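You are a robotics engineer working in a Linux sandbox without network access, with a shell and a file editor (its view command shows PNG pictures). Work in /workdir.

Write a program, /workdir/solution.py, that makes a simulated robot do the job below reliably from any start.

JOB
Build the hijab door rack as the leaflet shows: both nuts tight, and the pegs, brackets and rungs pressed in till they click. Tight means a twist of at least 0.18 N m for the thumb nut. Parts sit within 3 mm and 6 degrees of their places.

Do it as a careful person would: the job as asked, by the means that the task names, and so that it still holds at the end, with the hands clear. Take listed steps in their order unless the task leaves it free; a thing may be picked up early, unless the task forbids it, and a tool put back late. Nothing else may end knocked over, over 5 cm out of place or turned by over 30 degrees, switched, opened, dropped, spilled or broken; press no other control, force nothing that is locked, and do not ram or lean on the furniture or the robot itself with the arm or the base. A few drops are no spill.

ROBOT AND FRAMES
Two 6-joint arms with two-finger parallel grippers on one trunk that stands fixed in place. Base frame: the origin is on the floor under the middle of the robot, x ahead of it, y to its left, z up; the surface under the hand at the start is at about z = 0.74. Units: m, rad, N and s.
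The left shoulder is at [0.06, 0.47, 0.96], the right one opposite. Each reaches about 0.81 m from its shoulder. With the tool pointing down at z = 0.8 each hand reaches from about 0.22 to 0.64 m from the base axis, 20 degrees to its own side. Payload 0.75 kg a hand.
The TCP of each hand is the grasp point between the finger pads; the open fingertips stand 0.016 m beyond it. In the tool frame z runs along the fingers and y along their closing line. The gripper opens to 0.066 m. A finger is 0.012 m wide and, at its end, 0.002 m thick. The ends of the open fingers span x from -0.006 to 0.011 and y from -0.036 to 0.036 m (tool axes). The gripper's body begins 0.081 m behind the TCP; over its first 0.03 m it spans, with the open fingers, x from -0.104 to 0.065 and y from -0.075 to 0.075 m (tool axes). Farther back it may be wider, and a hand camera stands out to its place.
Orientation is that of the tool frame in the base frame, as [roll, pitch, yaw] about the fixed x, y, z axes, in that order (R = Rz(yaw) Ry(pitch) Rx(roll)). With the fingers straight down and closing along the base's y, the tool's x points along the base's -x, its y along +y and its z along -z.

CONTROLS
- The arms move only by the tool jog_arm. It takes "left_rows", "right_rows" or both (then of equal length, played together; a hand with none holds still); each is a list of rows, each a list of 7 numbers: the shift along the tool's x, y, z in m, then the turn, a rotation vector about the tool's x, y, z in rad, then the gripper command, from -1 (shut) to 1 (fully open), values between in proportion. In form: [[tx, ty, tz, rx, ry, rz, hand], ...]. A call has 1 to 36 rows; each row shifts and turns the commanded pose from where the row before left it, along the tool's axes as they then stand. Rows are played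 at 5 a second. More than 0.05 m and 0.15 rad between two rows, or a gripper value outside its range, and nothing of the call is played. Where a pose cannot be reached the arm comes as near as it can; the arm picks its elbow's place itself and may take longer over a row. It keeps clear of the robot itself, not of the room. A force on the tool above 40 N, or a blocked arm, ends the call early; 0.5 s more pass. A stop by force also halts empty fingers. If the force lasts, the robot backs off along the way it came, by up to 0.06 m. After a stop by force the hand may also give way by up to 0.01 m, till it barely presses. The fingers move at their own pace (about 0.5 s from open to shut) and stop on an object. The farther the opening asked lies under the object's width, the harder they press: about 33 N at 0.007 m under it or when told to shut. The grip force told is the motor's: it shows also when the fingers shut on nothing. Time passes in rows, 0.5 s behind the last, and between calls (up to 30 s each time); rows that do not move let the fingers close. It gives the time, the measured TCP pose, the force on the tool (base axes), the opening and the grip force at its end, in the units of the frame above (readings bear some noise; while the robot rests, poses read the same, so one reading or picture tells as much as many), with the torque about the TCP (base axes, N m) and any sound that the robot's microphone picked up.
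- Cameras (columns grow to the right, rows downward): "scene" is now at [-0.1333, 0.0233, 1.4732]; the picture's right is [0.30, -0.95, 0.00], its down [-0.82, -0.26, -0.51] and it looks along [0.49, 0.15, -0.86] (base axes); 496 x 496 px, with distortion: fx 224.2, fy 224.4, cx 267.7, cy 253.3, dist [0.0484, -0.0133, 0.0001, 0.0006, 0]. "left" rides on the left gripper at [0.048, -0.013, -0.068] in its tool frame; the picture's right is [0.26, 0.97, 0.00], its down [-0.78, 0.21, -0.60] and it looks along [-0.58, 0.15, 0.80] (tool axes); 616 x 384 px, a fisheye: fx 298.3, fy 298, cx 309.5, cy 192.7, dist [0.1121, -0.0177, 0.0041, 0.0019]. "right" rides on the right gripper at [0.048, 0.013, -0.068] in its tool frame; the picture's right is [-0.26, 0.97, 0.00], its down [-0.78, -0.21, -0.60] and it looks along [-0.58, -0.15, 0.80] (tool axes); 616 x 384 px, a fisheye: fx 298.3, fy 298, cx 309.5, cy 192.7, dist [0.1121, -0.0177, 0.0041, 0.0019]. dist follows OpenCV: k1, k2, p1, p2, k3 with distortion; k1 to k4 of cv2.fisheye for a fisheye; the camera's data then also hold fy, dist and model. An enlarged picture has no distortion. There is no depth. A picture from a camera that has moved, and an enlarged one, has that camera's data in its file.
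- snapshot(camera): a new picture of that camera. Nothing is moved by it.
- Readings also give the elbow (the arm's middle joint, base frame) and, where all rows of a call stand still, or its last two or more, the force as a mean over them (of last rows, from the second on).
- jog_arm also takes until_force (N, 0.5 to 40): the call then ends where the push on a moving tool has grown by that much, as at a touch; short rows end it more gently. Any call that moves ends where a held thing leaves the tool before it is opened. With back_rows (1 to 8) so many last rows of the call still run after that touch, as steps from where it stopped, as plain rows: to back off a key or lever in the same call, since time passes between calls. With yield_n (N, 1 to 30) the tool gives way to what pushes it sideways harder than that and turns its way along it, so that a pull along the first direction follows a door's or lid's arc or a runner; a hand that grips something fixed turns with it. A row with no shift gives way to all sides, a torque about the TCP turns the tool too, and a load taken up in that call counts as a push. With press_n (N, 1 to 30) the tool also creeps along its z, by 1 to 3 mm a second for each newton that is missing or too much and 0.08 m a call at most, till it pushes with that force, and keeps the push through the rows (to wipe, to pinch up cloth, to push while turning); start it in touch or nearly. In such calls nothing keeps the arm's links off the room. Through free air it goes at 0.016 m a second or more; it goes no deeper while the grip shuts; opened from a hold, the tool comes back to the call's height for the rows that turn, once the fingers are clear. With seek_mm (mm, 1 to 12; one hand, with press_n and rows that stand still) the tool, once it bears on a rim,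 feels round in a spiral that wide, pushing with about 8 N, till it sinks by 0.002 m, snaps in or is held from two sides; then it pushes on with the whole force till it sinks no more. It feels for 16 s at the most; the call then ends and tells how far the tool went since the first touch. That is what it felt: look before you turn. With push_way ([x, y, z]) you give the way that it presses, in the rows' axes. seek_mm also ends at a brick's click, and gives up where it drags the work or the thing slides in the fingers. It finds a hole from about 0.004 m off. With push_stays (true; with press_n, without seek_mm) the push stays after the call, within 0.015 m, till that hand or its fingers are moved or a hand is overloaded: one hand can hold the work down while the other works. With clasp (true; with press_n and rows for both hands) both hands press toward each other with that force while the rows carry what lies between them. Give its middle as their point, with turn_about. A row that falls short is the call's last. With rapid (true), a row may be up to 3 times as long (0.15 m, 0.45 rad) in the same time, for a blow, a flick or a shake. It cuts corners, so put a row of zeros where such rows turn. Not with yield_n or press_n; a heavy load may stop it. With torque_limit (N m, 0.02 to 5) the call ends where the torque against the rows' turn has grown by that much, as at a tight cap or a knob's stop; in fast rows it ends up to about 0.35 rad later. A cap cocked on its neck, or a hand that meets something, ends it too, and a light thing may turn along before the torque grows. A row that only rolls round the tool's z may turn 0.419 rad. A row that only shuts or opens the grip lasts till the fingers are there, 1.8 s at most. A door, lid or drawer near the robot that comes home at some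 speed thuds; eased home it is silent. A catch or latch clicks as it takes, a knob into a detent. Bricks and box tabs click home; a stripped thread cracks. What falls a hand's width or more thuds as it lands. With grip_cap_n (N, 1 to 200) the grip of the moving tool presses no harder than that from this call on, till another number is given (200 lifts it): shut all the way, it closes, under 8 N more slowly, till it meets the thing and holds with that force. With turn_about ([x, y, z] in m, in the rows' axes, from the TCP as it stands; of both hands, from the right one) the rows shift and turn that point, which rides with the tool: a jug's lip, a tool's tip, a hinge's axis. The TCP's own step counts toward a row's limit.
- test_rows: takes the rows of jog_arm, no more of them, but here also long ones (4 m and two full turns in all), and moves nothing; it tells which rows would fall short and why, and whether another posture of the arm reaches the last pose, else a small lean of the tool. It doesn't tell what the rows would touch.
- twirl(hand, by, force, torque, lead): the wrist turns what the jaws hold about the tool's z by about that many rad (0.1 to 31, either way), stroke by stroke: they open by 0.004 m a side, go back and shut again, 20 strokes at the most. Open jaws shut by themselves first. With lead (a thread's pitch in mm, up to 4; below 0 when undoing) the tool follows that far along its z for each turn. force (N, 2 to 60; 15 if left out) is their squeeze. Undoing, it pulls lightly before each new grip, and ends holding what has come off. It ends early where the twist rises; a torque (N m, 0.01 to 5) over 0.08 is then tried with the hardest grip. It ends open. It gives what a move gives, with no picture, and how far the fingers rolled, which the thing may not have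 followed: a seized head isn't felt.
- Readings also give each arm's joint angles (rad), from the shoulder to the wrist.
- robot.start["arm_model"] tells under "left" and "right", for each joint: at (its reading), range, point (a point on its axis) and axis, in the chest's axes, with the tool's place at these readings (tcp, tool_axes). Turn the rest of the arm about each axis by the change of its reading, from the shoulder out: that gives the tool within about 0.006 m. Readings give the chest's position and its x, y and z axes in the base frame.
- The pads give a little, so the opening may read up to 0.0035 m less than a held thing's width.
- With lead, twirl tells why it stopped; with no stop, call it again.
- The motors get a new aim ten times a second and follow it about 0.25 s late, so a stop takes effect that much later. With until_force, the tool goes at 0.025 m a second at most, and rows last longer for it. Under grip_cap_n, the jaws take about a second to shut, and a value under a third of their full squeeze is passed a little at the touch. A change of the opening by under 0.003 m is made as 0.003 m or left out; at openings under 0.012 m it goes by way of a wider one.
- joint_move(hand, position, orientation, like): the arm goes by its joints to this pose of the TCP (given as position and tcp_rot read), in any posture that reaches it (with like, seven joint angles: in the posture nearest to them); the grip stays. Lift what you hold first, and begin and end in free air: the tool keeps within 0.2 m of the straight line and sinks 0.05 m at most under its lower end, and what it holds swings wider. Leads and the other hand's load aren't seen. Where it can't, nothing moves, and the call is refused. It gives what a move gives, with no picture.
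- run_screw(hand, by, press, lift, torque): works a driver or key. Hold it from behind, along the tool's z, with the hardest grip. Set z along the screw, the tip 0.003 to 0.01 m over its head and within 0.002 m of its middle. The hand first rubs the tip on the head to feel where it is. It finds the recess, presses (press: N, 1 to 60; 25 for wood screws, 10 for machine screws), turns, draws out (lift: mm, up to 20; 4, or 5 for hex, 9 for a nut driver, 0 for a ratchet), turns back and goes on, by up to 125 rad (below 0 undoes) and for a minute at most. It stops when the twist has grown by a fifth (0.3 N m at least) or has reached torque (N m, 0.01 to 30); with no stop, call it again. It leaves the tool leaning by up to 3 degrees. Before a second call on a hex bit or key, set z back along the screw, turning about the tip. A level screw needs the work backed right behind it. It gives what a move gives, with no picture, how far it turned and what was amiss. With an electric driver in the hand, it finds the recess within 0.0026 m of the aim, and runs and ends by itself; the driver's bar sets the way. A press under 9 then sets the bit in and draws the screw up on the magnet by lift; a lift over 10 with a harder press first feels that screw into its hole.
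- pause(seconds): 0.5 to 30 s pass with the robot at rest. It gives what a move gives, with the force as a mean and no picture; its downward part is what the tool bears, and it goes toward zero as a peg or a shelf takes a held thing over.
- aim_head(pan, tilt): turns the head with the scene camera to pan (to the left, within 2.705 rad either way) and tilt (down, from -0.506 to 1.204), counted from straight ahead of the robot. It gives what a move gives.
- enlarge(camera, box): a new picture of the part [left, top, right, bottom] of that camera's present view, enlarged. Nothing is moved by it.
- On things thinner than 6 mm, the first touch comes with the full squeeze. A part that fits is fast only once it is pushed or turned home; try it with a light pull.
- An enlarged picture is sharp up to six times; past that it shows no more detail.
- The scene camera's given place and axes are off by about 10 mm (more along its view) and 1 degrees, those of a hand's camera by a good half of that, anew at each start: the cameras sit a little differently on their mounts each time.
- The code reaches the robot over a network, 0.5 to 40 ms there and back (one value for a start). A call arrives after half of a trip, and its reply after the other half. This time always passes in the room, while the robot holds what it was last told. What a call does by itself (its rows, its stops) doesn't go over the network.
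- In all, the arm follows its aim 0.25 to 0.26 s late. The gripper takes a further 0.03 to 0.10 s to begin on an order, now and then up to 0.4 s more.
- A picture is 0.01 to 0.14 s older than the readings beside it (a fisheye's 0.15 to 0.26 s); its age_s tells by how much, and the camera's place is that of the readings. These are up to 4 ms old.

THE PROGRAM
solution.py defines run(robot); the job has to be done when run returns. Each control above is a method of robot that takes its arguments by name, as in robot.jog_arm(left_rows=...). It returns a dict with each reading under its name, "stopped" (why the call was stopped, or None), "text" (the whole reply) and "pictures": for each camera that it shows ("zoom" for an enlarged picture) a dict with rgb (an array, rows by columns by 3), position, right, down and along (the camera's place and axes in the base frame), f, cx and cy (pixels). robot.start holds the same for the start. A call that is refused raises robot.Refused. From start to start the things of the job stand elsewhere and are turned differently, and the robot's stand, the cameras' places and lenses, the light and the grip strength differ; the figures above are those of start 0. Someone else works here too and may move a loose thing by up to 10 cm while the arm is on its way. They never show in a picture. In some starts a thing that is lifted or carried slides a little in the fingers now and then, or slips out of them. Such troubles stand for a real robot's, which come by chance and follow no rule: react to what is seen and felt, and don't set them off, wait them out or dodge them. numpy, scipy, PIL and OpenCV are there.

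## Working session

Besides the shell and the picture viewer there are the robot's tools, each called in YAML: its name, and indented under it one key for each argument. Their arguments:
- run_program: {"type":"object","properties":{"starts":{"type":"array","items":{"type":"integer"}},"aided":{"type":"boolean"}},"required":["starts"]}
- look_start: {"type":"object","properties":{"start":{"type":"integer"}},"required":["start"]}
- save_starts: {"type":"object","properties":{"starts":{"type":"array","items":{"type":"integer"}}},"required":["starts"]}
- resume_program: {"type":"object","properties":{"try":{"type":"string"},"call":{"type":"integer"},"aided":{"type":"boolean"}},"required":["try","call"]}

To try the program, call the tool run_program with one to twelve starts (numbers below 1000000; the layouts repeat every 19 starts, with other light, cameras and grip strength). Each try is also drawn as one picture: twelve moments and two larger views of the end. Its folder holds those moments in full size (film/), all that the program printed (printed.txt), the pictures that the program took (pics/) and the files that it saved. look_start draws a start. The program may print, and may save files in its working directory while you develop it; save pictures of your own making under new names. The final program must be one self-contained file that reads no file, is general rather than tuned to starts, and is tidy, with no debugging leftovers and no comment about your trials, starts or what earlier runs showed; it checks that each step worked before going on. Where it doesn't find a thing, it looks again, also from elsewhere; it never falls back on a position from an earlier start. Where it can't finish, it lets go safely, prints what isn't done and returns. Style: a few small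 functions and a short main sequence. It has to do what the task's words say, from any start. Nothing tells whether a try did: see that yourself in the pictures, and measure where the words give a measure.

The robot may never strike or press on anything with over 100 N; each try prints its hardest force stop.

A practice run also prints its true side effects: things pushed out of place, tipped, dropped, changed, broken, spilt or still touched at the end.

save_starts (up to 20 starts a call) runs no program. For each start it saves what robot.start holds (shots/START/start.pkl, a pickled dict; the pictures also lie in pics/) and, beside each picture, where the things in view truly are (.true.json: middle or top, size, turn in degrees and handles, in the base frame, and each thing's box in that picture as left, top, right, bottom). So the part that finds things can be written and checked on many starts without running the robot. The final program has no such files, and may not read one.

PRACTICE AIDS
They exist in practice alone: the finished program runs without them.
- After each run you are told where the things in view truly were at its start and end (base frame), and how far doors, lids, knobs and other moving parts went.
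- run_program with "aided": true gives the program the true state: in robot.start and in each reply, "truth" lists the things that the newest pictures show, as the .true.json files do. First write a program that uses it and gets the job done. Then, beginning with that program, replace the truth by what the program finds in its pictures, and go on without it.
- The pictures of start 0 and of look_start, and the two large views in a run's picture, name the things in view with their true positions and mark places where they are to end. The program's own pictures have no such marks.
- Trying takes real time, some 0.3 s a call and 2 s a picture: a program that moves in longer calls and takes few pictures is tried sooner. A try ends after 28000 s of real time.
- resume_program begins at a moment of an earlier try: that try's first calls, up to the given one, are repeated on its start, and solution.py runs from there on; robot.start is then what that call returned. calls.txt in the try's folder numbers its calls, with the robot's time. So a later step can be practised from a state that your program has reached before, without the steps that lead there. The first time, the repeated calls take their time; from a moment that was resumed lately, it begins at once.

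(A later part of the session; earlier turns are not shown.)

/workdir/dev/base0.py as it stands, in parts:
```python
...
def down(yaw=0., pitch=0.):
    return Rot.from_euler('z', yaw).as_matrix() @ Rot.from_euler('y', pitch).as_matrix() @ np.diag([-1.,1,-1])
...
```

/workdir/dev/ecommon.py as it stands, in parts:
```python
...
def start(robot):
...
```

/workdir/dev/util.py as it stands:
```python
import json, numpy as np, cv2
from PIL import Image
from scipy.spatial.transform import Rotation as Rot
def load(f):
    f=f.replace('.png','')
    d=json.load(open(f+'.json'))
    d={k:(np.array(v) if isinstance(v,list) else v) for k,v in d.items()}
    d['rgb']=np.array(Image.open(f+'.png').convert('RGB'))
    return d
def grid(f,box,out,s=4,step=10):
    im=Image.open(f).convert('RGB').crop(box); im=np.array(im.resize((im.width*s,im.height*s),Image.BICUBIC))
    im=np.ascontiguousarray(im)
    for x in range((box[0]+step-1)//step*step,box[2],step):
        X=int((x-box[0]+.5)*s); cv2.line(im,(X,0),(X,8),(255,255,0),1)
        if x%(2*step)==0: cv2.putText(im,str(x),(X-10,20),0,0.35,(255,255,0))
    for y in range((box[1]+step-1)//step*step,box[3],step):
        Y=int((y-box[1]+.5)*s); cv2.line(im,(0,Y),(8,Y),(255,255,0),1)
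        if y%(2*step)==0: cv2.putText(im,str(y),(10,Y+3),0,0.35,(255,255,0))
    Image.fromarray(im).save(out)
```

```bash
cd /workdir && cat dev/e4.py; echo ------; cat dev/e7.py; echo -----; cat runs/019_start0/notes.txt; tail -8 runs/019_start0/calls.txt; echo; tail -30 runs/018_start0/notes.txt; ls runs/018_start0 runs/019_start0
```

```text
def run(robot):
    plates = [true_pose(robot, 'hanging plate', k) for k in (0, 1)]
    L, R, F = start(robot)
    save(L, R, F=F, plates=plates)
    for P, (x, y) in zip(plates, STUDS):
        H = pick(L, PLATE, P, hold((0, -7, 2), 90, 10, (3.5, 12)), 44, 'plate')
        rel = shift(x * MM, (y + 9) * MM, BAR * MM)
        F, H = approach(L, F, PLATE, H, rel, 16, 'plate', (0, -.009, 0))
        where(L, F, rel, H, 'hover')
        L.jog([np.zeros(6)] * 3, press_n=8, seek_mm=4, push_way=list(-L.tool[2, :3]))
        where(L, F, rel, H, 'sought')
        view = L.look()
        see(L, PLATE, L.tool @ H, (1, 1, 2, 2, 2, 2), 'plate_on', view)
        L.grip(.04)
        L.jog([[*(L.tool[2, :3] * .02), 0, 0, 0]] * 2)
        L.call('pause', seconds=.5)
        L.travel(up(L.tool, 2))
        view = L.look()
        F = frame_now(L, F, view)
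        see(L, PLATE, F @ rel, (1, 1, 2, 2, 2, 2), 'plate_on', view)
        save(L, R, F=F)
    H = pick(L, NUT, shift(.32, .421, TABLE), hold((0, 0, 1.5), 0, 0, (0, 16)), 46, 'nut', (4, 4, 1, .5, .5, 10))
    rel = shift(-.150, .118, .018) @ spin(np.pi / 2)
    F, H = approach(L, F, NUT, H, rel, 12, 'nut')
    where(L, F, rel, H, 'hover')
    save(L, R, F=F, H=H, rel=rel)
    L.jog([np.zeros(6)] * 3, press_n=8, seek_mm=4)
    where(L, F, rel, H, 'sought')
    view = L.look()
    see(L, NUT, L.tool @ H, (1, 1, 2, 2, 2, 2), 'nut_on', view)
    save(L, R, F=F, H=H, rel=rel)
    for k in range(4):
        L.call('twirl', hand='left', by=25, torque=.25, lead=1)
        where(L, F, rel, H, 'twirled')
        view = L.look()
        see(L, NUT, F @ rel, (1, 1, 6, 2, 2, 10), 'nut_on', view)
------
def run(robot):
    d = restore(robot); L, R, F, H, rel = d['L'], d['R'], d['F'], d['H'], d['rel']
    for k in range(3):
        L.call('twirl', hand='left', by=25, torque=.25, lead=1)
        where(L, F, rel, H, f'twirled {L.reply["time_s"]}')
        view = L.look()
        S, m, n = locate(view, FRAME, F, (.003, .003, .001, .002, .002, .1))
        note('frame', m, mm(inv(F) @ S)); F = S
        S = see(L, NUT, F @ rel @ shift(z=.003), (1, 1, 3, 2, 2, 10), 'nut_on', view)
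        note(mm(inv(F @ rel) @ S))
        save(L, R, F=F, H=H, rel=rel)
-----
[131]   >> twirl the jaws are shut, and hold nothing ['fingers rolled: 0.0', 'strokes: 0', 'stopped: the jaws are shut, and hold nothing']
[131] twirled 159.3 [-170.19   75.34    4.81    1.55    3.58 -124.87] [0.5, -0.1, -1.3] 0.00
[133] frame 0.90 [-0.11 -0.29  0.58  0.06  0.26  0.18]
[133] see nut_on 0.00 0 [0. 0. 0. 0. 0. 0.]
[133] [0. 0. 3. 0. 0. 0.]
[134]   >> twirl the jaws are shut, and hold nothing ['fingers rolled: 0.0', 'strokes: 0', 'stopped: the jaws are shut, and hold nothing']
[134] twirled 162.6 [-169.18   75.59    3.27    1.34    3.33 -125.06] [0.7, -1.1, -1.8] 0.00
[136] frame 0.90 [ 0.01 -0.17 -0.31 -0.18  0.08 -0.11]
[136] see nut_on 0.00 0 [0. 0. 0. 0. 0. 0.]
[136] [-0.  0.  3.  0.  0.  0.]
[137]   >> twirl the jaws are shut, and hold nothing ['fingers rolled: 0.0', 'strokes: 0', 'stopped: the jaws are shut, and hold nothing']
[137] twirled 165.9 [-169.54   75.53    3.21    1.42    3.26 -124.95] [1.1, -0.1, 0.3] 0.00
[139] frame 0.91 [-0.02 -0.14 -0.    0.02 -0.01 -0.03]
[139] see nut_on 0.00 0 [0. 0. 0. 0. 0. 0.]
[139] [0. 0. 3. 0. 0. 0.]
132 160.3 s pause
133 160.3 s snapshot
134 162.6 s twirl
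135 163.6 s pause
136 163.6 s snapshot
137 165.9 s twirl
138 166.9 s pause
139 166.9 s snapshot

[97] settle [ 0.49 -0.24  3.81] [-1.5  -0.55]
[98] at grasp [ 0.19  0.31  1.13 -0.63 -0.39  1.28]
[99] gap 26.90 32.60 [ 0.13 -2.    1.22 -0.23 -0.47  1.4 ]
[103] see nut_held 0.85 148 [ 0.22 -1.77  1.53 -2.85  0.21  0.36]
[103] held [  -0.23    0.18   13.75   -2.77 -179.26   -4.81]
[107] see nut_held 0.91 147 [-0.16 -0.01  0.11 -0.06  0.39  0.13]
[107] frame 0.75 274 [ 0.72 -0.72  0.46  0.03 -0.19  0.31]
[108] settle [ 0.66 -0.13  1.09] [0. 0.]
[109] settle [ 0.81 -0.22  1.08] [-0.02 -0.15]
[110] settle [-0.68 -0.52  1.21] [-0.04 -0.33]
[111] settle [ 0.06 -0.61  1.51] [ 0.17 -0.22]
[112] settle [ 0.26 -0.71  1.61] [ 0.33 -0.28]
[113] hover [-0.34 -0.52 14.32 -0.25 -0.09 -0.03] [0.6, -0.6, -1.6] 26.90
[114] down 12 [ 0.01 -0.62 13.73 -0.36 -0.21 -0.03] [-5.2, 1.2, 10.6] 26.90
[116] see nut_on 0.86 146 [-0.09 -0.05  0.16 -0.38 -0.02  0.23]
[117] down 9 [ 0.44 -0.8  13.32 -0.35 -0.33 -0.02] [-7.0, 1.3, 13.4] 26.90
[119] see nut_on 0.89 147 [-0.13  0.04  0.19  0.54  0.2  -0.06]
[120] down 6 [ 0.2   0.36  7.53 -0.34 -0.11 -0.  ] [-4.2, 2.1, 9.0] 26.90
[122] see nut_on 0.88 147 [-0.24  0.04  0.36  0.59  0.4   0.8 ]
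[122] [ 0.27  0.54  1.79 -0.12  0.8   0.36]
[123] turn [  0.73  -0.86   7.34   0.36   1.89 -41.63] [-2.4, 0.2, 8.1] 26.90
[123] [-0.06, 0.05, 0.09]
[124] turn [  1.06  -1.53   6.82   1.52   4.01 -85.04] [-1.2, 0.9, 7.1] 26.90
[124] [-0.03, -0.07, 0.1]
[125] turn [   0.9    -1.4     6.11    2.69    6.22 -127.68] [-3.2, 1.2, 3.7] 26.90
[125] [-0.17, -0.2, 0.12]
[127] see nut_on 0.89 154 [-0.25  0.18  1.16  3.62 -4.19  0.61]
[130] see nut_on 0.87 176 [ 0.17  0.86  2.33  3.98 -4.22  1.21]
[130] frame 0.61 297 [-0.72 -0.78  0.02  0.05 -0.22 -0.63]
[130] [   0.28   -1.15    7.7     0.2     0.06 -126.3 ]
runs/018_start0:
calls.txt
film
film.png
k0113_state.pkl
k0122_state.pkl
k0130_state.pkl
log.pkl
notes.txt
pics
printed.txt
solution.py
v0094_nut.jpg
v0103_nut_held.jpg
v0107_frame.jpg
v0107_nut_held.jpg
v0116_nut_on.jpg
v0119_nut_on.jpg
v0122_nut_on.jpg
v0127_nut_on.jpg
v0130_frame.jpg
v0130_nut_on.jpg

runs/019_start0:
calls.txt
film
film.png
k0133_state.pkl
k0136_state.pkl
k0139_state.pkl
log.pkl
notes.txt
pics
printed.txt
solution.py
v0133_nut_on.jpg
v0136_nut_on.jpg
v0139_nut_on.jpg
```

View /workdir/start0/pics/000_scene.png

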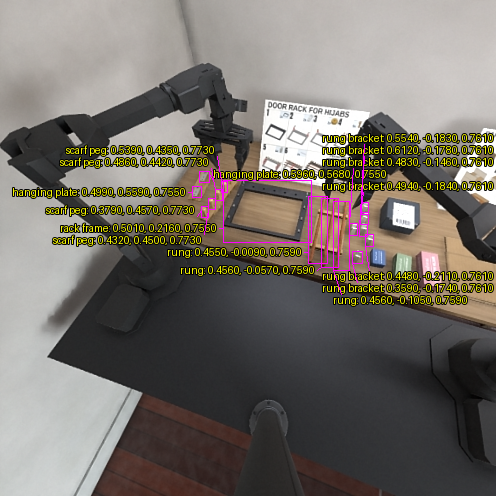

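```bash
cd /workdir && cat dev/e6.py; cat dev/mkstate.py; sed -n 120,135p runs/019_start0/calls.txt; sed -n 120,135p runs/018_start0/calls.txt; python3 -c "
import pickle
for r in ('018','019'):
    log=pickle.load(open(f'runs/{r}_start0/log.pkl','rb'))
    for l in (log[-5:] if r=='018' else log[:3]): print(r,l[0],l[1],l[3].get('left_position'),l[3].get('left_tcp_rot'),l[3].get('time_s'))
"
```

```text
def run(robot):
    rng = np.random.default_rng(int(abs(robot.start['left_position'][0]) * 1e4) % 1000)
    arms = Arm(robot, 'left'), Arm(robot, 'right'); data = []
    for a, o, s in ((arms[0], arms[1], 1), (arms[1], arms[0], -1)):
        o.travel(shift(.3, -s * .45, 1.05) @ DOWN)
        n = 0
        while n < 16:
            r, w, lean = rng.uniform(.25, .72), rng.uniform(-.1, 1.1), rng.choice([0, 0, 10, 25, 40])
            T = shift(.06 + r * np.cos(w), s * (.47 - r * np.sin(w)), .86) @ spin(rng.uniform(-.6, .6) - s * w * (lean > 20)) @ pitch(-lean * DEG) @ DOWN
            wrist = apply(up(T, 30), (0, 0, -.2))
            if not .26 < T[0, 3] < .62 or np.linalg.norm(wrist - [.06, s * .47, .96]) > .59 or a.solve(T) is None:
                continue
            n += 1
            a.travel(up(T, 30))
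            data.append((a.hand, 'travel', a.lead, a.way, a.q))
            a.line(T)
            data.append((a.hand, 'down', a.lead, a.way, a.q))
            a.call('pause', seconds=.5)
            data.append((a.hand, 'pause', a.lead, a.way, a.q))
            a.line(up(T, 30))
            data.append((a.hand, 'up', a.lead, a.way, a.q))
    keep('data', data)
import sys,zlib,base64
open('/workdir/dev/state.py','w').write('STATE = %r\n'%base64.b64encode(zlib.compress(open(sys.argv[1],'rb').read())))
120 147.8 s jog_arm
121 148.8 s pause
122 148.8 s snapshot
123 150.1 s jog_arm
124 151.3 s jog_arm
125 152.4 s jog_arm
126 153.4 s pause
127 153.4 s snapshot
128 154.7 s jog_arm
129 155.7 s pause
130 155.8 s snapshot
131 159.3 s twirl
132 160.3 s pause
133 160.3 s snapshot
134 162.6 s twirl
135 163.6 s pause
120 148.8 s jog_arm
121 149.8 s pause
122 149.8 s snapshot
123 151.1 s jog_arm
124 152.2 s jog_arm
125 153.4 s jog_arm
126 154.4 s pause
127 154.4 s snapshot
128 155.7 s jog_arm
129 156.7 s pause
130 156.8 s snapshot
018 126 pause [0.4758, 0.3701, 0.7787] [-3.131, -0.087, 0.913] 154.4
018 127 snapshot None None None
018 128 jog_arm [0.4756, 0.3706, 0.7778] [-3.128, -0.089, 0.91] 155.7
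018 129 pause [0.4755, 0.3707, 0.7776] [-3.126, -0.089, 0.91] 156.7
018 130 snapshot None None None
019 131 twirl [0.3036, 0.4466, 0.7767] [3.124, -0.044, 0.958] 159.3
019 132 pause [0.3036, 0.4466, 0.7767] [3.124, -0.044, 0.958] 160.3
019 133 snapshot None None None
```

View /workdir/runs/019_start0/film.png

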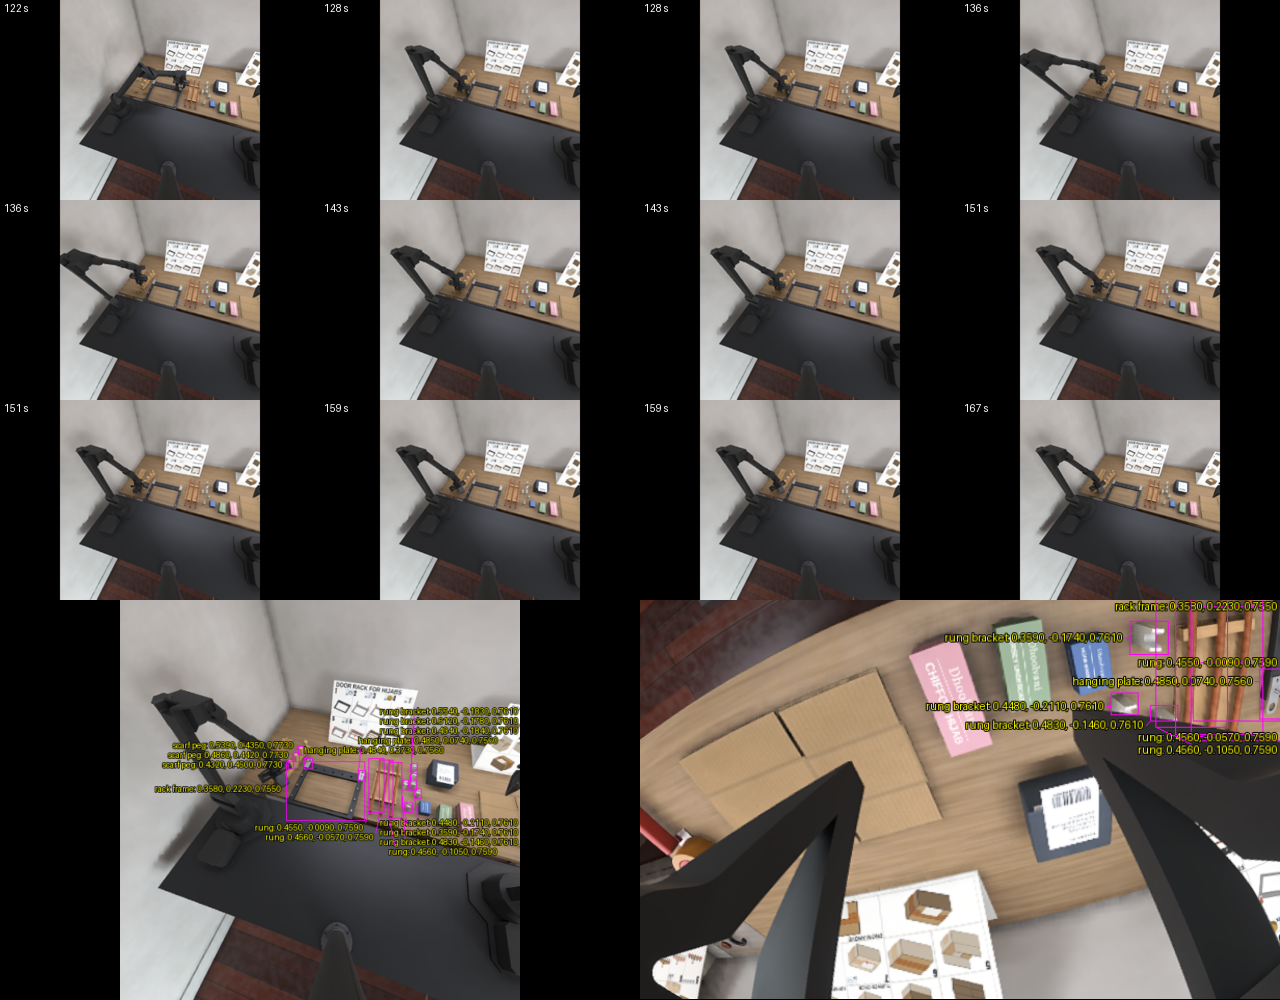

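```bash
cd /workdir && diff <(sed -n 85,130p runs/019_start0/calls.txt) <(sed -n 85,130p runs/018_start0/calls.txt) | head -60; head -20 runs/018_start0/notes.txt; cat runs/019_start0/printed.txt
```

```text
20,46c20,46
< 104 136.3 s joint_move
< 105 137.4 s jog_arm
< 106 138.4 s pause
< 107 138.4 s snapshot
< 108 139.6 s jog_arm
< 109 140.3 s jog_arm
< 110 141.0 s jog_arm
< 111 141.8 s jog_arm
< 112 142.5 s jog_arm
< 113 143.2 s jog_arm
< 114 144.0 s jog_arm
< 115 145.0 s pause
< 116 145.0 s snapshot
< 117 145.9 s jog_arm
< 118 146.9 s pause
< 119 146.9 s snapshot
< 120 147.8 s jog_arm
< 121 148.8 s pause
< 122 148.8 s snapshot
< 123 150.1 s jog_arm
< 124 151.3 s jog_arm
< 125 152.4 s jog_arm
< 126 153.4 s pause
< 127 153.4 s snapshot
< 128 154.7 s jog_arm
< 129 155.7 s pause
< 130 155.8 s snapshot
---
> 104 137.3 s joint_move
> 105 138.4 s jog_arm
> 106 139.4 s pause
> 107 139.4 s snapshot
> 108 140.6 s jog_arm
> 109 141.3 s jog_arm
> 110 142.0 s jog_arm
> 111 142.8 s jog_arm
> 112 143.5 s jog_arm
> 113 144.2 s jog_arm
> 114 144.9 s jog_arm
> 115 146.0 s pause
> 116 146.0 s snapshot
> 117 146.9 s jog_arm
> 118 147.9 s pause
> 119 147.9 s snapshot
> 120 148.8 s jog_arm
> 121 149.8 s pause
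> 122 149.8 s snapshot
> 123 151.1 s jog_arm
> 124 152.2 s jog_arm
> 125 153.4 s jog_arm
> 126 154.4 s pause
> 127 154.4 s snapshot
> 128 155.7 s jog_arm
> 129 156.7 s pause
> 130 156.8 s snapshot
[94] see nut 0.88 134 [-2.55 -4.08  0.99 -0.45 -0.75  3.01]
[95] settle [1.52 2.03 3.25] [0. 0.]
[96] settle [1.87 1.89 4.06] [-1.03 -0.23]
[97] settle [ 0.49 -0.24  3.81] [-1.5  -0.55]
[98] at grasp [ 0.19  0.31  1.13 -0.63 -0.39  1.28]
[99] gap 26.90 32.60 [ 0.13 -2.    1.22 -0.23 -0.47  1.4 ]
[103] see nut_held 0.85 148 [ 0.22 -1.77  1.53 -2.85  0.21  0.36]
[103] held [  -0.23    0.18   13.75   -2.77 -179.26   -4.81]
[107] see nut_held 0.91 147 [-0.16 -0.01  0.11 -0.06  0.39  0.13]
[107] frame 0.75 274 [ 0.72 -0.72  0.46  0.03 -0.19  0.31]
[108] settle [ 0.66 -0.13  1.09] [0. 0.]
[109] settle [ 0.81 -0.22  1.08] [-0.02 -0.15]
[110] settle [-0.68 -0.52  1.21] [-0.04 -0.33]
[111] settle [ 0.06 -0.61  1.51] [ 0.17 -0.22]
[112] settle [ 0.26 -0.71  1.61] [ 0.33 -0.28]
[113] hover [-0.34 -0.52 14.32 -0.25 -0.09 -0.03] [0.6, -0.6, -1.6] 26.90
[114] down 12 [ 0.01 -0.62 13.73 -0.36 -0.21 -0.03] [-5.2, 1.2, 10.6] 26.90
[116] see nut_on 0.86 146 [-0.09 -0.05  0.16 -0.38 -0.02  0.23]
[117] down 9 [ 0.44 -0.8  13.32 -0.35 -0.33 -0.02] [-7.0, 1.3, 13.4] 26.90
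[119] see nut_on 0.89 147 [-0.13  0.04  0.19  0.54  0.2  -0.06]
```

```bash
cd /workdir && ls runs/019_start0/film runs/019_start0/pics; cat dev/mont.py; python3 dev/mont.py /tmp/m.jpg 2 0.7 runs/019_start0/v0133_nut_on.jpg runs/018_start0/v0130_nut_on.jpg runs/018_start0/v0103_nut_held.jpg runs/018_start0/v0094_nut.jpg
```

```text
runs/019_start0/film:
00_122s.png
01_128s.png
02_128s.png
03_136s.png
04_136s.png
05_143s.png
06_143s.png
07_151s.png
08_151s.png
09_159s.png
10_159s.png
11_167s.png

runs/019_start0/pics:
153_left.json
153_left.png
157_left.json
157_left.png
160_left.json
160_left.png
163_left.json
163_left.png
import sys
from PIL import Image, ImageDraw
def mont(files,out,cols=3,scale=1.0):
    ims=[Image.open(f).convert('RGB') for f in files]
    ims=[m.resize((int(m.width*scale),int(m.height*scale)),Image.LANCZOS) for m in ims]
    W=max(m.width for m in ims);H=max(m.height for m in ims)
    rows=(len(ims)+cols-1)//cols
    M=Image.new('RGB',(W*min(cols,len(ims)),H*rows))
    for i,m in enumerate(ims):
        ImageDraw.Draw(m).text((3,3),files[i].split('/')[-1],fill=(255,255,0))
        M.paste(m,((i%cols)*W,(i//cols)*H))
    M.save(out)
if __name__=='__main__':
    mont(sys.argv[4:],sys.argv[1],int(sys.argv[2]),float(sys.argv[3]))
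```

View /tmp/m.jpg

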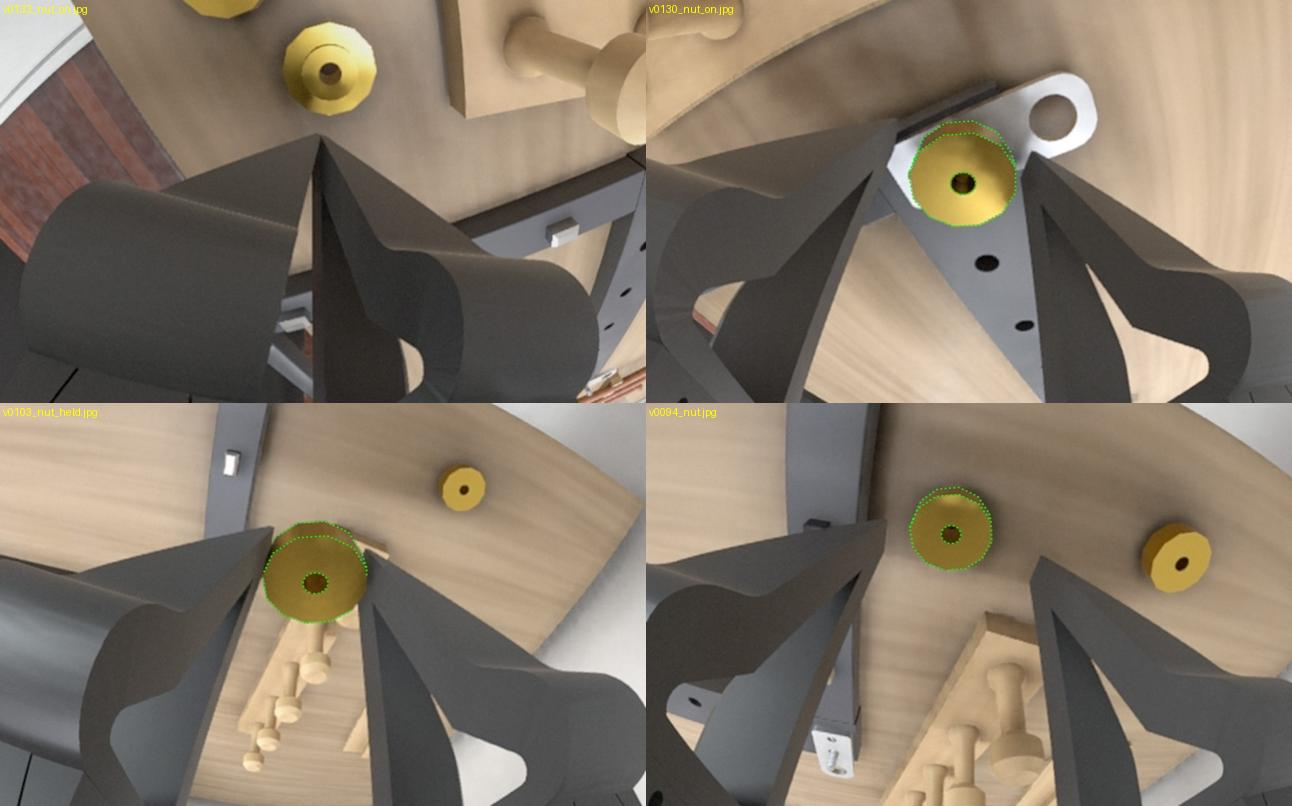

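```bash
cd /workdir
for f in runs/004_start0/pics/0{09,10,11}*; do echo $f; done; cat runs/004_start0/pics/009*.json; python3 -c "
from PIL import Image
import glob
for f in sorted(glob.glob('runs/004_start0/pics/*zoom*.png'))[:8]: print(f, Image.open(f).size)
import pickle
s=pickle.load(open('shots/0/start.pkl','rb'))
print(s.keys()); print(s['arm_model']['left'])
"; cat shots/0/pics/*scene*.true.json | head -c 3000
```

```text
runs/004_start0/pics/009_zoom.json
runs/004_start0/pics/009_zoom.png
runs/004_start0/pics/010_zoom.json
runs/004_start0/pics/010_zoom.png
runs/004_start0/pics/011_zoom.json
runs/004_start0/pics/011_zoom.png
{"position": [-0.1116, 0.0194, 1.4985], "right": [0.1984, -0.9801, 0.0], "down": [-0.6675, -0.1351, -0.7322], "along": [0.7177, 0.1453, -0.6811], "f": 1116.2, "cx": 330.6, "cy": 121.1, "age_s": 0.02}runs/004_start0/pics/006_zoom.png (496, 496)
runs/004_start0/pics/007_zoom.png (496, 496)
runs/004_start0/pics/008_zoom.png (496, 496)
runs/004_start0/pics/009_zoom.png (496, 496)
runs/004_start0/pics/010_zoom.png (496, 496)
runs/004_start0/pics/011_zoom.png (496, 496)
dict_keys(['stopped', 'text', 'time_s', 'left_position', 'left_tcp_rot', 'left_contact_force', 'left_ft_torque', 'left_finger_gap', 'left_grip_force', 'left_joint angles', 'left_elbow', 'right_position', 'right_tcp_rot', 'right_contact_force', 'right_ft_torque', 'right_finger_gap', 'right_grip_force', 'right_joint angles', 'right_elbow', 'chest position', 'chest axes', 'head pan, tilt', 'pictures', 'arm_model'])
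{'at': [0.5777, -0.06318, 0.0, 1.59034, 0.00087, 1.63555, 0.57491], 'range': [[-3.05433, 3.05433], [-1.81514, 1.22173], [0.0, 0.0], [0.03491, 3.10669], [-3.05433, 3.05433], [-1.8326, 2.19911], [-3.05433, 3.05433]], 'point': [[0.06, 0.47, -0.048], [0.06, 0.47, 0.0], [0.06, 0.47, 0.0], [0.0939, 0.4479, 0.3032], [0.2613, 0.3388, 0.3119], [0.345, 0.2842, 0.3163], [0.3431, 0.2853, 0.2115]], 'axis': [[0.0, 0.0, -1.0], [0.5461, 0.8377, 0.0], [0.0, 0.0, 0.0], [0.5461, 0.8377, 0.0], [-0.8369, 0.5456, -0.0437], [0.5461, 0.8377, -0.0009], [0.0181, -0.0108, 0.9998]], 'slides': [False, False, False, False, False, False, False], 'tcp': [0.3415, 0.2864, 0.1166], 'tool_axes': [[-0.9998, 0.002, 0.0173], [0.0022, 0.9999, 0.0107], [-0.0173, 0.0108, -0.9998]]}
{"time_s": 0.0, "things": [{"name": "rack frame", "centre": [0.501, 0.216, 0.755], "size": [0.328, 0.27, 0.03], "yaw": -87.0, "tilt": 0, "foot_top_z": [0.74, 0.77], "box": [223, 180, 311, 242]}, {"name": "hanging plate", "centre": [0.499, 0.559, 0.755], "size": [0.024, 0.066, 0.004], "yaw": -85.0, "tilt": 0, "foot_top_z": [0.753, 0.757], "box": [192, 186, 201, 197]}, {"name": "hanging plate", "centre": [0.596, 0.568, 0.755], "size": [0.024, 0.066, 0.004], "yaw": -85.0, "tilt": 0, "foot_top_z": [0.753, 0.757], "box": [199, 171, 209, 182]}, {"name": "rung bracket", "centre": [0.448, -0.211, 0.761], "size": [0.016, 0.026, 0.042], "yaw": -89.0, "tilt": 0, "foot_top_z": [0.74, 0.782], "box": [365, 234, 373, 246]}, {"name": "rung bracket", "centre": [0.359, -0.174, 0.761], "size": [0.016, 0.026, 0.042], "yaw": -100.0, "tilt": 0, "foot_top_z": [0.74, 0.782], "box": [352, 251, 362, 263]}, {"name": "rung bracket", "centre": [0.494, -0.184, 0.761], "size": [0.016, 0.026, 0.042], "yaw": -83.0, "tilt": 0, "foot_top_z": [0.74, 0.782], "box": [359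, 224, 367, 236]}, {"name": "rung bracket", "centre": [0.483, -0.146, 0.761], "size": [0.016, 0.026, 0.042], "yaw": -86.0, "tilt": 0, "foot_top_z": [0.74, 0.782], "box": [349, 223, 357, 235]}, {"name": "rung bracket", "centre": [0.612, -0.178, 0.761], "size": [0.016, 0.026, 0.042], "yaw": -90.0, "tilt": 0, "foot_top_z": [0.74, 0.782], "box": [361, 202, 368, 214]}, {"name": "rung bracket", "centre": [0.554, -0.183, 0.761], "size": [0.016, 0.026, 0.042], "yaw": -98.0, "tilt": 0, "foot_top_z": [0.74, 0.782], "box": [360, 212, 368, 224]}, {"name": "rung", "centre": [0.455, -0.009, 0.759], "size": [0.344, 0.018, 0.018], "yaw": 1.0, "tilt": 0, "foot_top_z": [0.75, 0.768], "box": [308, 196, 327, 263]}, {"name": "rung", "centre": [0.456, -0.057, 0.759], "size": [0.344, 0.018, 0.018], "yaw": 1.0, "tilt": 0, "foot_top_z": [0.75, 0.768], "box": [321, 198, 338, 267]}, {"name": "rung", "centre": [0.456, -0.105, 0.759], "size": [0.344, 0.018, 0.018], "yaw": 1.0, "tilt": 0, "foot_top_z": [0.75, 0.768], "box": [333, 201, 349, 270]}, {"name": "scarf peg", "centre": [0.379, 0.457, 0.773], "size": [0.021, 0.021, 0.061], "yaw": 82.0, "tilt": 0, "foot_top_z": [0.743, 0.804], "box": [201, 206, 208, 217]}, {"name": "scarf peg", "centre": [0.432, 0.45, 0.773], "size": [0.021, 0.021, 0.061], "yaw": 82.0, "tilt": 0, "foot_top_z": [0.743, 0.804], "box": [208, 198, 215, 209]}, {"name": "scarf peg", "centre": [0.486, 0.442, 0.773], "size": [0.021, 0.021, 0.061], "yaw": 82.0, "tilt": 0, "foot_top_z": [0.743, 0.804], "box": [215, 189, 222, 200]}, {"name": "scarf peg", "centre": [0.539, 0.435, 0.773], "size": [0.021, 0.021, 0.061], "yaw": 82.0, "tilt": 0, "foot_top_z": [0.743, 0.804], "box": [221, 181, 227, 192]}]}
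```

```bash
cd /workdir && cat dev/geo.py; cat dev/g7.py | head -80; grep -n "enlarge\|aim_head" dev/e*.py | head
```

```text
import sys; sys.path.insert(0,'/workdir/dev')
from core import *
from util import load
from PIL import Image
def draw(view, items, scale=2, box=None):
    im=np.ascontiguousarray(view.rgb)
    im=(255*(im/255.)**0.7).astype(np.uint8)
    if box is None: box=(0,0,im.shape[1],im.shape[0])
    im=im[box[1]:box[3],box[0]:box[2]]
    im=cv2.resize(im,None,fx=scale,fy=scale,interpolation=cv2.INTER_CUBIC)
    for k,(shape,T) in enumerate(items):
        p,_=view.samples(shape,T,4.0/scale*1.5)
        for u,v in (view.pixels(apply(T,p))-box[:2]+0.5)*scale-0.5:
            if 0<=v<im.shape[0]-1 and 0<=u<im.shape[1]-1: cv2.circle(im,(int(round(u*16)),int(round(v*16))),10,[(0,255,0),(255,0,255),(0,255,255)][k%3],-1,cv2.LINE_AA,4)
    return im
def sheet(ims,out,cols=3):
    H=max(i.shape[0] for i in ims); W=max(i.shape[1] for i in ims)
    M=np.zeros((H*((len(ims)+cols-1)//cols),W*min(cols,len(ims)),3),np.uint8)
    for k,i in enumerate(ims): M[k//cols*H:k//cols*H+i.shape[0],k%cols*W:k%cols*W+i.shape[1]]=i
    Image.fromarray(M).save(out)
def refine(build,par,free,obs,reaches=(4,2,1,0.8,0.8),spread=(.02,.02,.02,.1,.1,.1),psig=1.0,spacing=2.0):
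    """obs: list of [views, T]; joint fit of shape parameters and one pose for each"""
    par=dict(par); par0=dict(par); n=len(free)
    for reach in reaches:
        shape=build(par); var=[build({**par,k:par[k]+0.01}) for k in free]
        blocks=[]
        for oi,(views,T) in enumerate(obs):
            for view in views:
                p,d=view.samples(shape,T,spacing)
                if not len(p): continue
                idx,part=view.last
                uv,nr=view.normals(apply(T,p),d@T[:3,:3].T)
                J=np.zeros((len(p),n+6*len(obs)))
                for j,s in enumerate(var):
                    q=s.edges[idx,1]+(s.edges[idx,0]-s.edges[idx,1])*part
                    J[:,j]=((view.pixels(apply(T,q))-uv)*nr).sum(1)/0.01
                for j,e in enumerate(np.eye(6)*1e-6):
                    J[:,n+6*oi+j]=((view.pixels(apply(nudge(T,e),p))-uv)*nr).sum(1)/1e-6
                blocks.append((J,*view.steps(uv,nr,np.ceil(2*reach+1))))
        J,off,st=(np.concatenate(x) for x in zip(*blocks))
        prior=np.diag(np.r_[np.full(n,1/psig**2),np.tile(1/np.square(spread),len(obs))]); step=np.zeros(J.shape[1])
        for _ in range(8):
            miss=off-(J@step)[:,None]; pull=st*np.exp(-.5*(miss/reach)**2)
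            w=pull.sum(1)/(pull.sum(1)+.25)/(2*reach)**2; res=(pull*miss).sum(1)/(pull.sum(1)+1e-9)
            H=J.T*w@J+prior; step+=np.linalg.solve(H,J.T@(w*res)-prior@step)
        for j,k in enumerate(free): par[k]+=step[j]
        for oi,o in enumerate(obs): o[1]=nudge(o[1],step[n+6*oi:n+6*oi+6])
    sd=np.sqrt(np.diag(np.linalg.inv(H)))
    print('rms',np.sqrt((w*res**2).sum()/w.sum()).round(3),'inl',(w.mean()*(2*reach)**2).round(2),' '.join(f'{k}={par[k]:.2f}({sd[j]:.2f})' for j,k in enumerate(free)))
    return par
FP=dict(W=164,D=135,H=14,rail=26,top=50,bot=15,hy=105.5,hp=50.2,hr=5.2,sx=151,sy=117.4,sr=3,sH=30,sc=0.9,sch=1.5,py=101.2,pr=2.5,pH=18.7,pc=.9,pch=1.6,tx=151,ty=-29.5,tp=65.3,ta=3.9,tb=6.9,tH=21.6,tc=1.55,tch=2)
def frame(p):
    g=type('g',(),p)
    outer=block(0,0,[(g.W,g.D,0),(g.W,g.D,g.H)])
    inner=block(0,(g.bot-g.top)/2,[(g.W-g.rail,g.D-(g.top+g.bot)/2,z) for z in (0,g.H)])
    e=inner.edges.copy(); e[:,2:,:2]*=-1; e[:4,2]=[0,0,1]; e[:4,2]=e[:4,3]
    e[:4,2]=[0,0,-1]
    bars=[block(s*(g.W-g.rail/2),0,[(g.rail/2,g.D,z) for z in (0,g.H)]) for s in (-1,1)]+[block(0,g.D-g.top/2,[(g.W,g.top/2,z) for z in (0,g.H)]),block(0,-g.D+g.bot/2,[(g.W,g.bot/2,z) for z in (0,g.H)])]
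    S=[Shape(np.concatenate([outer.edges,e]),[b.solids[0] for b in bars])]
    S+=[lathe([(g.hr,0),(g.hr,g.H)],k*g.hp,g.hy,hole=True) for k in range(-2,3)]
    for s in (-1,1):
        S+=[lathe([(g.sr,g.H),(g.sr,g.sH-g.sch),(g.sr-g.sc,g.sH)],s*g.sx,g.sy),lathe([(g.pr,g.H),(g.pr,g.pH-g.pch),(g.pr-g.pc,g.pH)],s*g.sx,g.py)]
        S+=[block(s*g.tx,g.ty+k*g.tp,[(g.ta,g.tb,g.H),(g.ta,g.tb,g.tH-g.tch),(g.ta-g.tc,g.tb-g.tc,g.tH)]) for k in (-1,0,1)]
    return union(S)
def fingers(gap):
    """edges and solids of both fingers, tool axes"""
    edges,solids=[],[]
    for s in (-1,1):
        def P(x,z,t=0): return np.array([x*MM,s*(gap/2+(0.0+t+(16-z)*0.1024+x*0.0160)*MM),z*MM])
        for a,b in [((8.99,15.81),(-0.9,15.81)),((8.99,15.81),(18.56,-35)),((-0.9,15.81),(-20.77,-40)),((2.65,-1.93),(9.89,-40)),((2.65,-1.93),(-10.98,-40)),((8.99,15.81,1.52),(17.60,-29.92,17.91))]:
            edges.append([P(*a),P(*b),[1,0,0],[-1,0,0]])
        tip=[P(x,15.7,t) for x in (9,-.87) for t in (0,1.4)]
        knee=[P(x,-32,t) for x in (18.1,-17.9) for t in (0,19)]
        root=[P(x,z,t) for x,z in ((29,-42),(31,-80),(-26,-55),(-26,-80)) for t in (0,30)]
        solids+=[Solid(tip+knee),Solid(knee+root)]
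    return Shape(np.array(edges,float),solids)
class Chain:
    def __init__(self,start,h):
        m=start['arm_model'][h]; use=[0,1,3,4,5,6]
        self.at=np.array(m['at'])[use]; self.points=np.array(m['point'])[use]+start['chest position']; self.axes=unit(np.array(m['axis'])[use])
        self.tool=pose(np.array(m['tcp'])+start['chest position'],Rotation.from_matrix(np.array(m['tool_axes']).T).as_matrix())
    def fk(self,q,full=False):
        T=np.eye(4); P=[];A=[]
        for p,a,d in zip(self.points,self.axes,q-self.at):
            P.append(apply(T,p)); A.append(T[:3,:3]@a)
            T=T@pose(p,a*d)@pose(-p)
        return (T@self.tool,np.array(P),np.array(A)) if full else T@self.tool
    def jac(self,q):
        T,P,A=self.fk(q,True); return T,np.r_[np.cross(A,T[:3,3]-P).T,A.T]
    def ik(self,G,q):
        q=q.copy()
        for _ in range(20):
            T,J=self.jac(q); q+=np.linalg.solve(J.T@J+1e-8*np.eye(6),J.T@np.r_[G[:3,3]-T[:3,3],rotvec(G[:3,:3]@T[:3,:3].T)])
        return q
def reading(r,h): return pose(r[h+'_position'],Rotation.from_euler('xyz',r[h+'_tcp_rot']).as_matrix())
def joints(r,h): return np.array(r[h+'_joint angles'])[[0,1,3,4,5,6]]
from scipy.optimize import least_squares
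def backp(v,uv,z,guess=(.4,.2)):
    return least_squares(lambda p:v.pixels(np.array([p[0],p[1],z]))-uv,guess).x
import sys,time,pickle; sys.path.insert(0,'dev')
from geo import *
from g2 import NOM
np.set_printoptions(linewidth=200,suppress=True,precision=2)
out,_=pickle.load(open('dev/g5.pkl','rb')); _,Ts=pickle.load(open('dev/g4.pkl','rb'))
D,F,am,cp,mountL=out['008_start0']; chL=Chain({'arm_model':am,'chest position':cp},'left')
def res(x): return np.r_[np.ravel([twist(inv(F@inv(d['T']))@shift(*x[:3])@chL.fk(d['qr']+x[3:]))/[MM,MM,MM,.3*DEG,.3*DEG,.3*DEG] for d in D]),x/.1]
for d in D: d['qr']=chL.ik(d['read'],d['q'])
X=least_squares(res,np.zeros(9)).x
def leftview(f,gap=.0661):
    v=View(load('runs/'+f)); R=v.told@inv(NOM['left'])
    qs=[chL.ik(R,np.array(q)) for q in ([.3,.3,1.5,0,1.3,.3],[.3,.3,2,.8,.5,0],[.3,0,2.2,-.8,.5,0])]
    q=min(qs,key=lambda q:np.abs(twist(inv(chL.fk(q))@R)).sum()*100+abs(q[3]))
    T=shift(*X[:3])@chL.fk(q+X[3:]); v.camera=T@mountL; v.blinds=[(s.at(T),1*MM) for s in fingers(gap).solids]; return v
def rightview(f,gap=.0661):
    v=View(load('runs/'+f)); T=v.told@inv(NOM['right']); v.camera=T@inv(Ts[1])@NOM['right']; v.blinds=[(s.at(T),1*MM) for s in fingers(gap).solids]; return v
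def sceneview(f,ref='004_start0/pics/009_zoom'):
    r=View(load('runs/'+ref)); T=fit([r],frame(FP),F,(.02,.02,.02,.05,.05,.05),reaches=(24,12,6,3,1.5,.8))[0]
    v=View(load('runs/'+f)); v.camera=F@inv(T)@v.told; return v
def plate(p):
    g=type('g',(),p); o=np.r_[arc(g.w-g.r1,-g.l+g.r1,g.r1,-90,0,5),arc(g.w-g.r2,g.l-g.r2,g.r2,0,90,7),arc(g.r2-g.w,g.l-g.r2,g.r2,90,180,7),arc(g.r1-g.w,g.r1-g.l,g.r1,180,270,5)]
    return union([loft([ring(o,0),ring(o,g.t)])]+[lathe([(r,0),(r,g.t)],0,y,hole=True) for y,r in ((g.y1,g.h1),(g.y2,g.h2),(g.y3,g.h3))])
PP=dict(w=12,l=33,t=4,r1=4,r2=9,y1=-25,y2=-9,y3=21,h1=3,h2=3.5,h3=7)
def peg(p):
    g=type('g',(),p); return lathe([(g.rc,0),(g.rc,g.z1),(g.rs,g.z2),(g.rs,g.z3),(g.rh,g.z4),(g.rh,g.z5),(g.rt,g.z6)])
GP=dict(rc=8.5,z1=2,rs=5.5,z2=7,z3=34,rh=10.5,z4=39,z5=46,rt=7,z6=50)
def nut(p):
    g=type('g',(),p); return lathe([(g.r,0),(g.r,g.t)],n=12)+lathe([(g.h,0),(g.h,g.t)],hole=True)
NP=dict(r=13,t=9,h=3)
def bracket(p):
    g=type('g',(),p); o=np.r_[[(-g.b,0),(g.b,0),(g.b,g.H),(g.m,g.H),(g.r,g.zf)],arc(0,g.zc,g.r,0,-180,9),[(-g.r,g.zf),(-g.m,g.H),(-g.b,g.H)]]
    S=loft([ring(o,-g.a),ring(o,g.a)]).at(pose(turn=[[0,0,1],[1,0,0],[0,1,0]]))
    S.solids=block(0,0,[(g.a,g.b,0),(g.a,g.b,g.zc-g.r)]).solids+[block(0,s*(g.b+g.r)/2,[(g.a,(g.b-g.r)/2,0),(g.a,(g.b-g.r)/2,g.zf)]).solids[0] for s in (-1,1)]
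    return S
BP=dict(a=8,b=13,H=42,m=9.5,r=6.7,zf=36,zc=30)
def rung(p):
    g=type('g',(),p); h=[(g.r,g.z1),(g.R,g.z2),(g.R,g.z3),(g.e,g.L)]
    return lathe([(r,-z) for r,z in h[::-1]]+h).at(pitch(np.pi/2))
RP=dict(r=6.5,z1=160,R=9,z2=164,z3=168,e=5.5,L=172)
if __name__=='__main__':
    ims=[]
    def do(build,par,free,groups,spread=[.004,.004,.002,.01,.01,.03],show=(),**k):
        obs=[]
        for vs,T in groups:
            T,m,n=locate(vs[0],build(par),T,spread,slack=k.get('slack',9)); print(round(m,2),end=' ')
            obs.append([vs,T])
        par=refine(build,par,free,obs,reaches=(8,6,4,3,2,1.5,1,1),spread=np.array(spread)/2)
        for o in obs: print('   at',twist(o[1])/([MM]*3+[DEG]*3))
        for i,j in show: ims.append(draw(obs[i][0][j],[(build(par),obs[i][1])],1))
        return par
    L=leftview
    do(plate,PP,[k for k in PP if k!='l'],[([L('005_start0/pics/003_zoom')],pose((.499,.559,.753),(0,0,-85*DEG))),([L('006_start0/pics/015_zoom')],pose((.499,.559,.753),(0,0,-85*DEG)))],show=[(0,0)])
    do(peg,GP,list(GP),[([L('006_start0/pics/015_zoom')],shift(.486,.442,.754)),([L('005_start0/pics/006_zoom')],shift(.379,.457,.754)),([L('005_start0/pics/006_zoom')],shift(.432,.45,.754)),([L('006_start0/pics/013_left')],shift(.486,.442,.754))],show=[(0,0),(1,0)])
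    do(nut,NP,list(NP),[([L('006_start0/pics/020_zoom')],shift(.3077,.5128,.74)),([sceneview('004_start0/pics/010_zoom')],shift(.3077,.5128,.74)),([sceneview('004_start0/pics/010_zoom')],shift(.32,.421,.74))],spread=[.003,.003,.0005,.005,.005,.2],show=[(0,0)])
    B=pose((.359,-.174,.74),(0,0,-100*DEG))
    do(bracket,BP,['m','r','zf','zc','a','b'],[([rightview(f)],B) for f in ('006_start0/pics/026_zoom','005_start0/pics/069_zoom','005_start0/pics/072_zoom')],spread=[.008]*3+[.04]*3,slack=15,show=[(0,0)])
    v=sceneview('004_start0/pics/011_zoom')
    do(rung,RP,[k for k in RP],[([v],pose((.4555,y,.759),(0,0,1*DEG))) for y in (-.009,-.057,-.105)],spread=[.003,.003,.001,.001,.003,.01],slack=4,show=[(0,0)])
    sheet(ims,'pics/m.png')
```

```bash
cd /workdir && python3 -c "
import json,glob,numpy as np
for s in range(19):
    th={}
    for f in glob.glob(f'shots/{s}/pics/*.true.json'):
        for t in json.load(open(f))['things']: th[(t['name'],tuple(t['centre']))]=t
    g=lambda n:[t for t in th.values() if t['name']==n]
    F=g('rack frame')[0]; R=min(g('rung'),key=lambda t:t['centre'][1]); B=max(g('rung bracket'),key=lambda t:np.hypot(t['centre'][0]-.06,t['centre'][1]+.47))
    P=g('scarf peg'); 
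    print(s,'F',F['centre'][:2],F['yaw'],'rung',R['centre'][:2],R['yaw'],'B',len(g('rung bracket')),B['centre'][:2],B['yaw'],'pegs',len(P),min(p['centre'][0] for p in P),max(p['centre'][0] for p in P),min(p['centre'][1] for p in P),'plate',max(p['centre'][0] for p in g('hanging plate')), set(t['name'] for t in th.values())-{'rack frame','rung','rung bracket','scarf peg','hanging plate'})
"
```

```text
0 F [0.501, 0.216] -87.0 rung [0.456, -0.105] 1.0 B 6 [0.612, -0.178] -90.0 pegs 4 0.379 0.539 0.435 plate 0.596 set()
1 F [0.461, 0.211] -89.0 rung [0.46, -0.088] -1.0 B 6 [0.576, -0.132] -87.0 pegs 4 0.397 0.559 0.435 plate 0.564 set()
2 F [0.441, 0.232] -87.0 rung [0.455, -0.078] 1.0 B 6 [0.62, -0.131] -51.0 pegs 4 0.323 0.485 0.46 plate 0.637 set()
3 F [0.458, 0.213] -85.0 rung [0.514, -0.093] -2.0 B 6 [0.657, -0.17] -85.0 pegs 4 0.317 0.479 0.433 plate 0.578 set()
4 F [0.488, 0.224] -91.0 rung [0.568, -0.075] -1.0 B 6 [0.592, -0.159] -114.0 pegs 4 0.356 0.518 0.443 plate 0.587 set()
5 F [0.484, 0.203] -87.0 rung [0.465, -0.093] 0.0 B 6 [0.661, -0.162] -100.0 pegs 4 0.344 0.506 0.458 plate 0.559 set()
6 F [0.464, 0.217] -96.0 rung [0.442, -0.102] 3.0 B 6 [0.663, -0.085] -87.0 pegs 4 0.368 0.53 0.442 plate 0.587 set()
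7 F [0.462, 0.219] -85.0 rung [0.438, -0.102] -1.0 B 6 [0.673, -0.136] -125.0 pegs 4 0.308 0.469 0.441 plate 0.592 set()
8 F [0.508, 0.222] -92.0 rung [0.441, -0.082] -4.0 B 6 [0.634, -0.156] -115.0 pegs 4 0.381 0.542 0.449 plate 0.689 set()
9 F [0.453, 0.222] -80.0 rung [0.475, -0.098] 0.0 B 6 [0.513, -0.153] -105.0 pegs 4 0.368 0.529 0.45 plate 0.558 set()
10 F [0.49, 0.227] -92.0 rung [0.447, -0.104] 0.0 B 6 [0.665, -0.127] -76.0 pegs 4 0.293 0.454 0.442 plate 0.622 set()
11 F [0.513, 0.209] -90.0 rung [0.47, -0.088] -1.0 B 6 [0.552, -0.133] -118.0 pegs 4 0.289 0.451 0.45 plate 0.601 set()
12 F [0.487, 0.218] -99.0 rung [0.501, -0.092] 1.0 B 6 [0.671, -0.16] -63.0 pegs 4 0.317 0.479 0.458 plate 0.593 set()
13 F [0.469, 0.211] -95.0 rung [0.465, -0.093] 0.0 B 6 [0.671, -0.124] -58.0 pegs 4 0.368 0.53 0.442 plate 0.559 set()
14 F [0.414, 0.199] -89.0 rung [0.465, -0.093] 0.0 B 6 [0.603, -0.136] -110.0 pegs 4 0.408 0.57 0.426 plate 0.577 set()
15 F [0.411, 0.178] -89.0 rung [0.462, -0.128] 4.0 B 6 [0.687, -0.184] -121.0 pegs 4 0.342 0.504 0.385 plate 0.516 set()
16 F [0.519, 0.223] -92.0 rung [0.461, -0.096] -2.0 B 6 [0.664, -0.073] -94.0 pegs 4 0.355 0.517 0.449 plate 0.573 set()
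17 F [0.486, 0.226] -92.0 rung [0.491, -0.069] 1.0 B 6 [0.598, -0.181] -97.0 pegs 4 0.367 0.528 0.436 plate 0.585 set()
18 F [0.427, 0.226] -82.0 rung [0.453, -0.098] 5.0 B 6 [0.667, -0.04] -67.0 pegs 4 0.352 0.514 0.453 plate 0.621 set()
```

```bash
cd /workdir && python3 dev/mont.py /tmp/m.jpg 3 0.9 runs/004_start0/pics/0{09,10,11}_zoom.png
```

```text
(no output)
```

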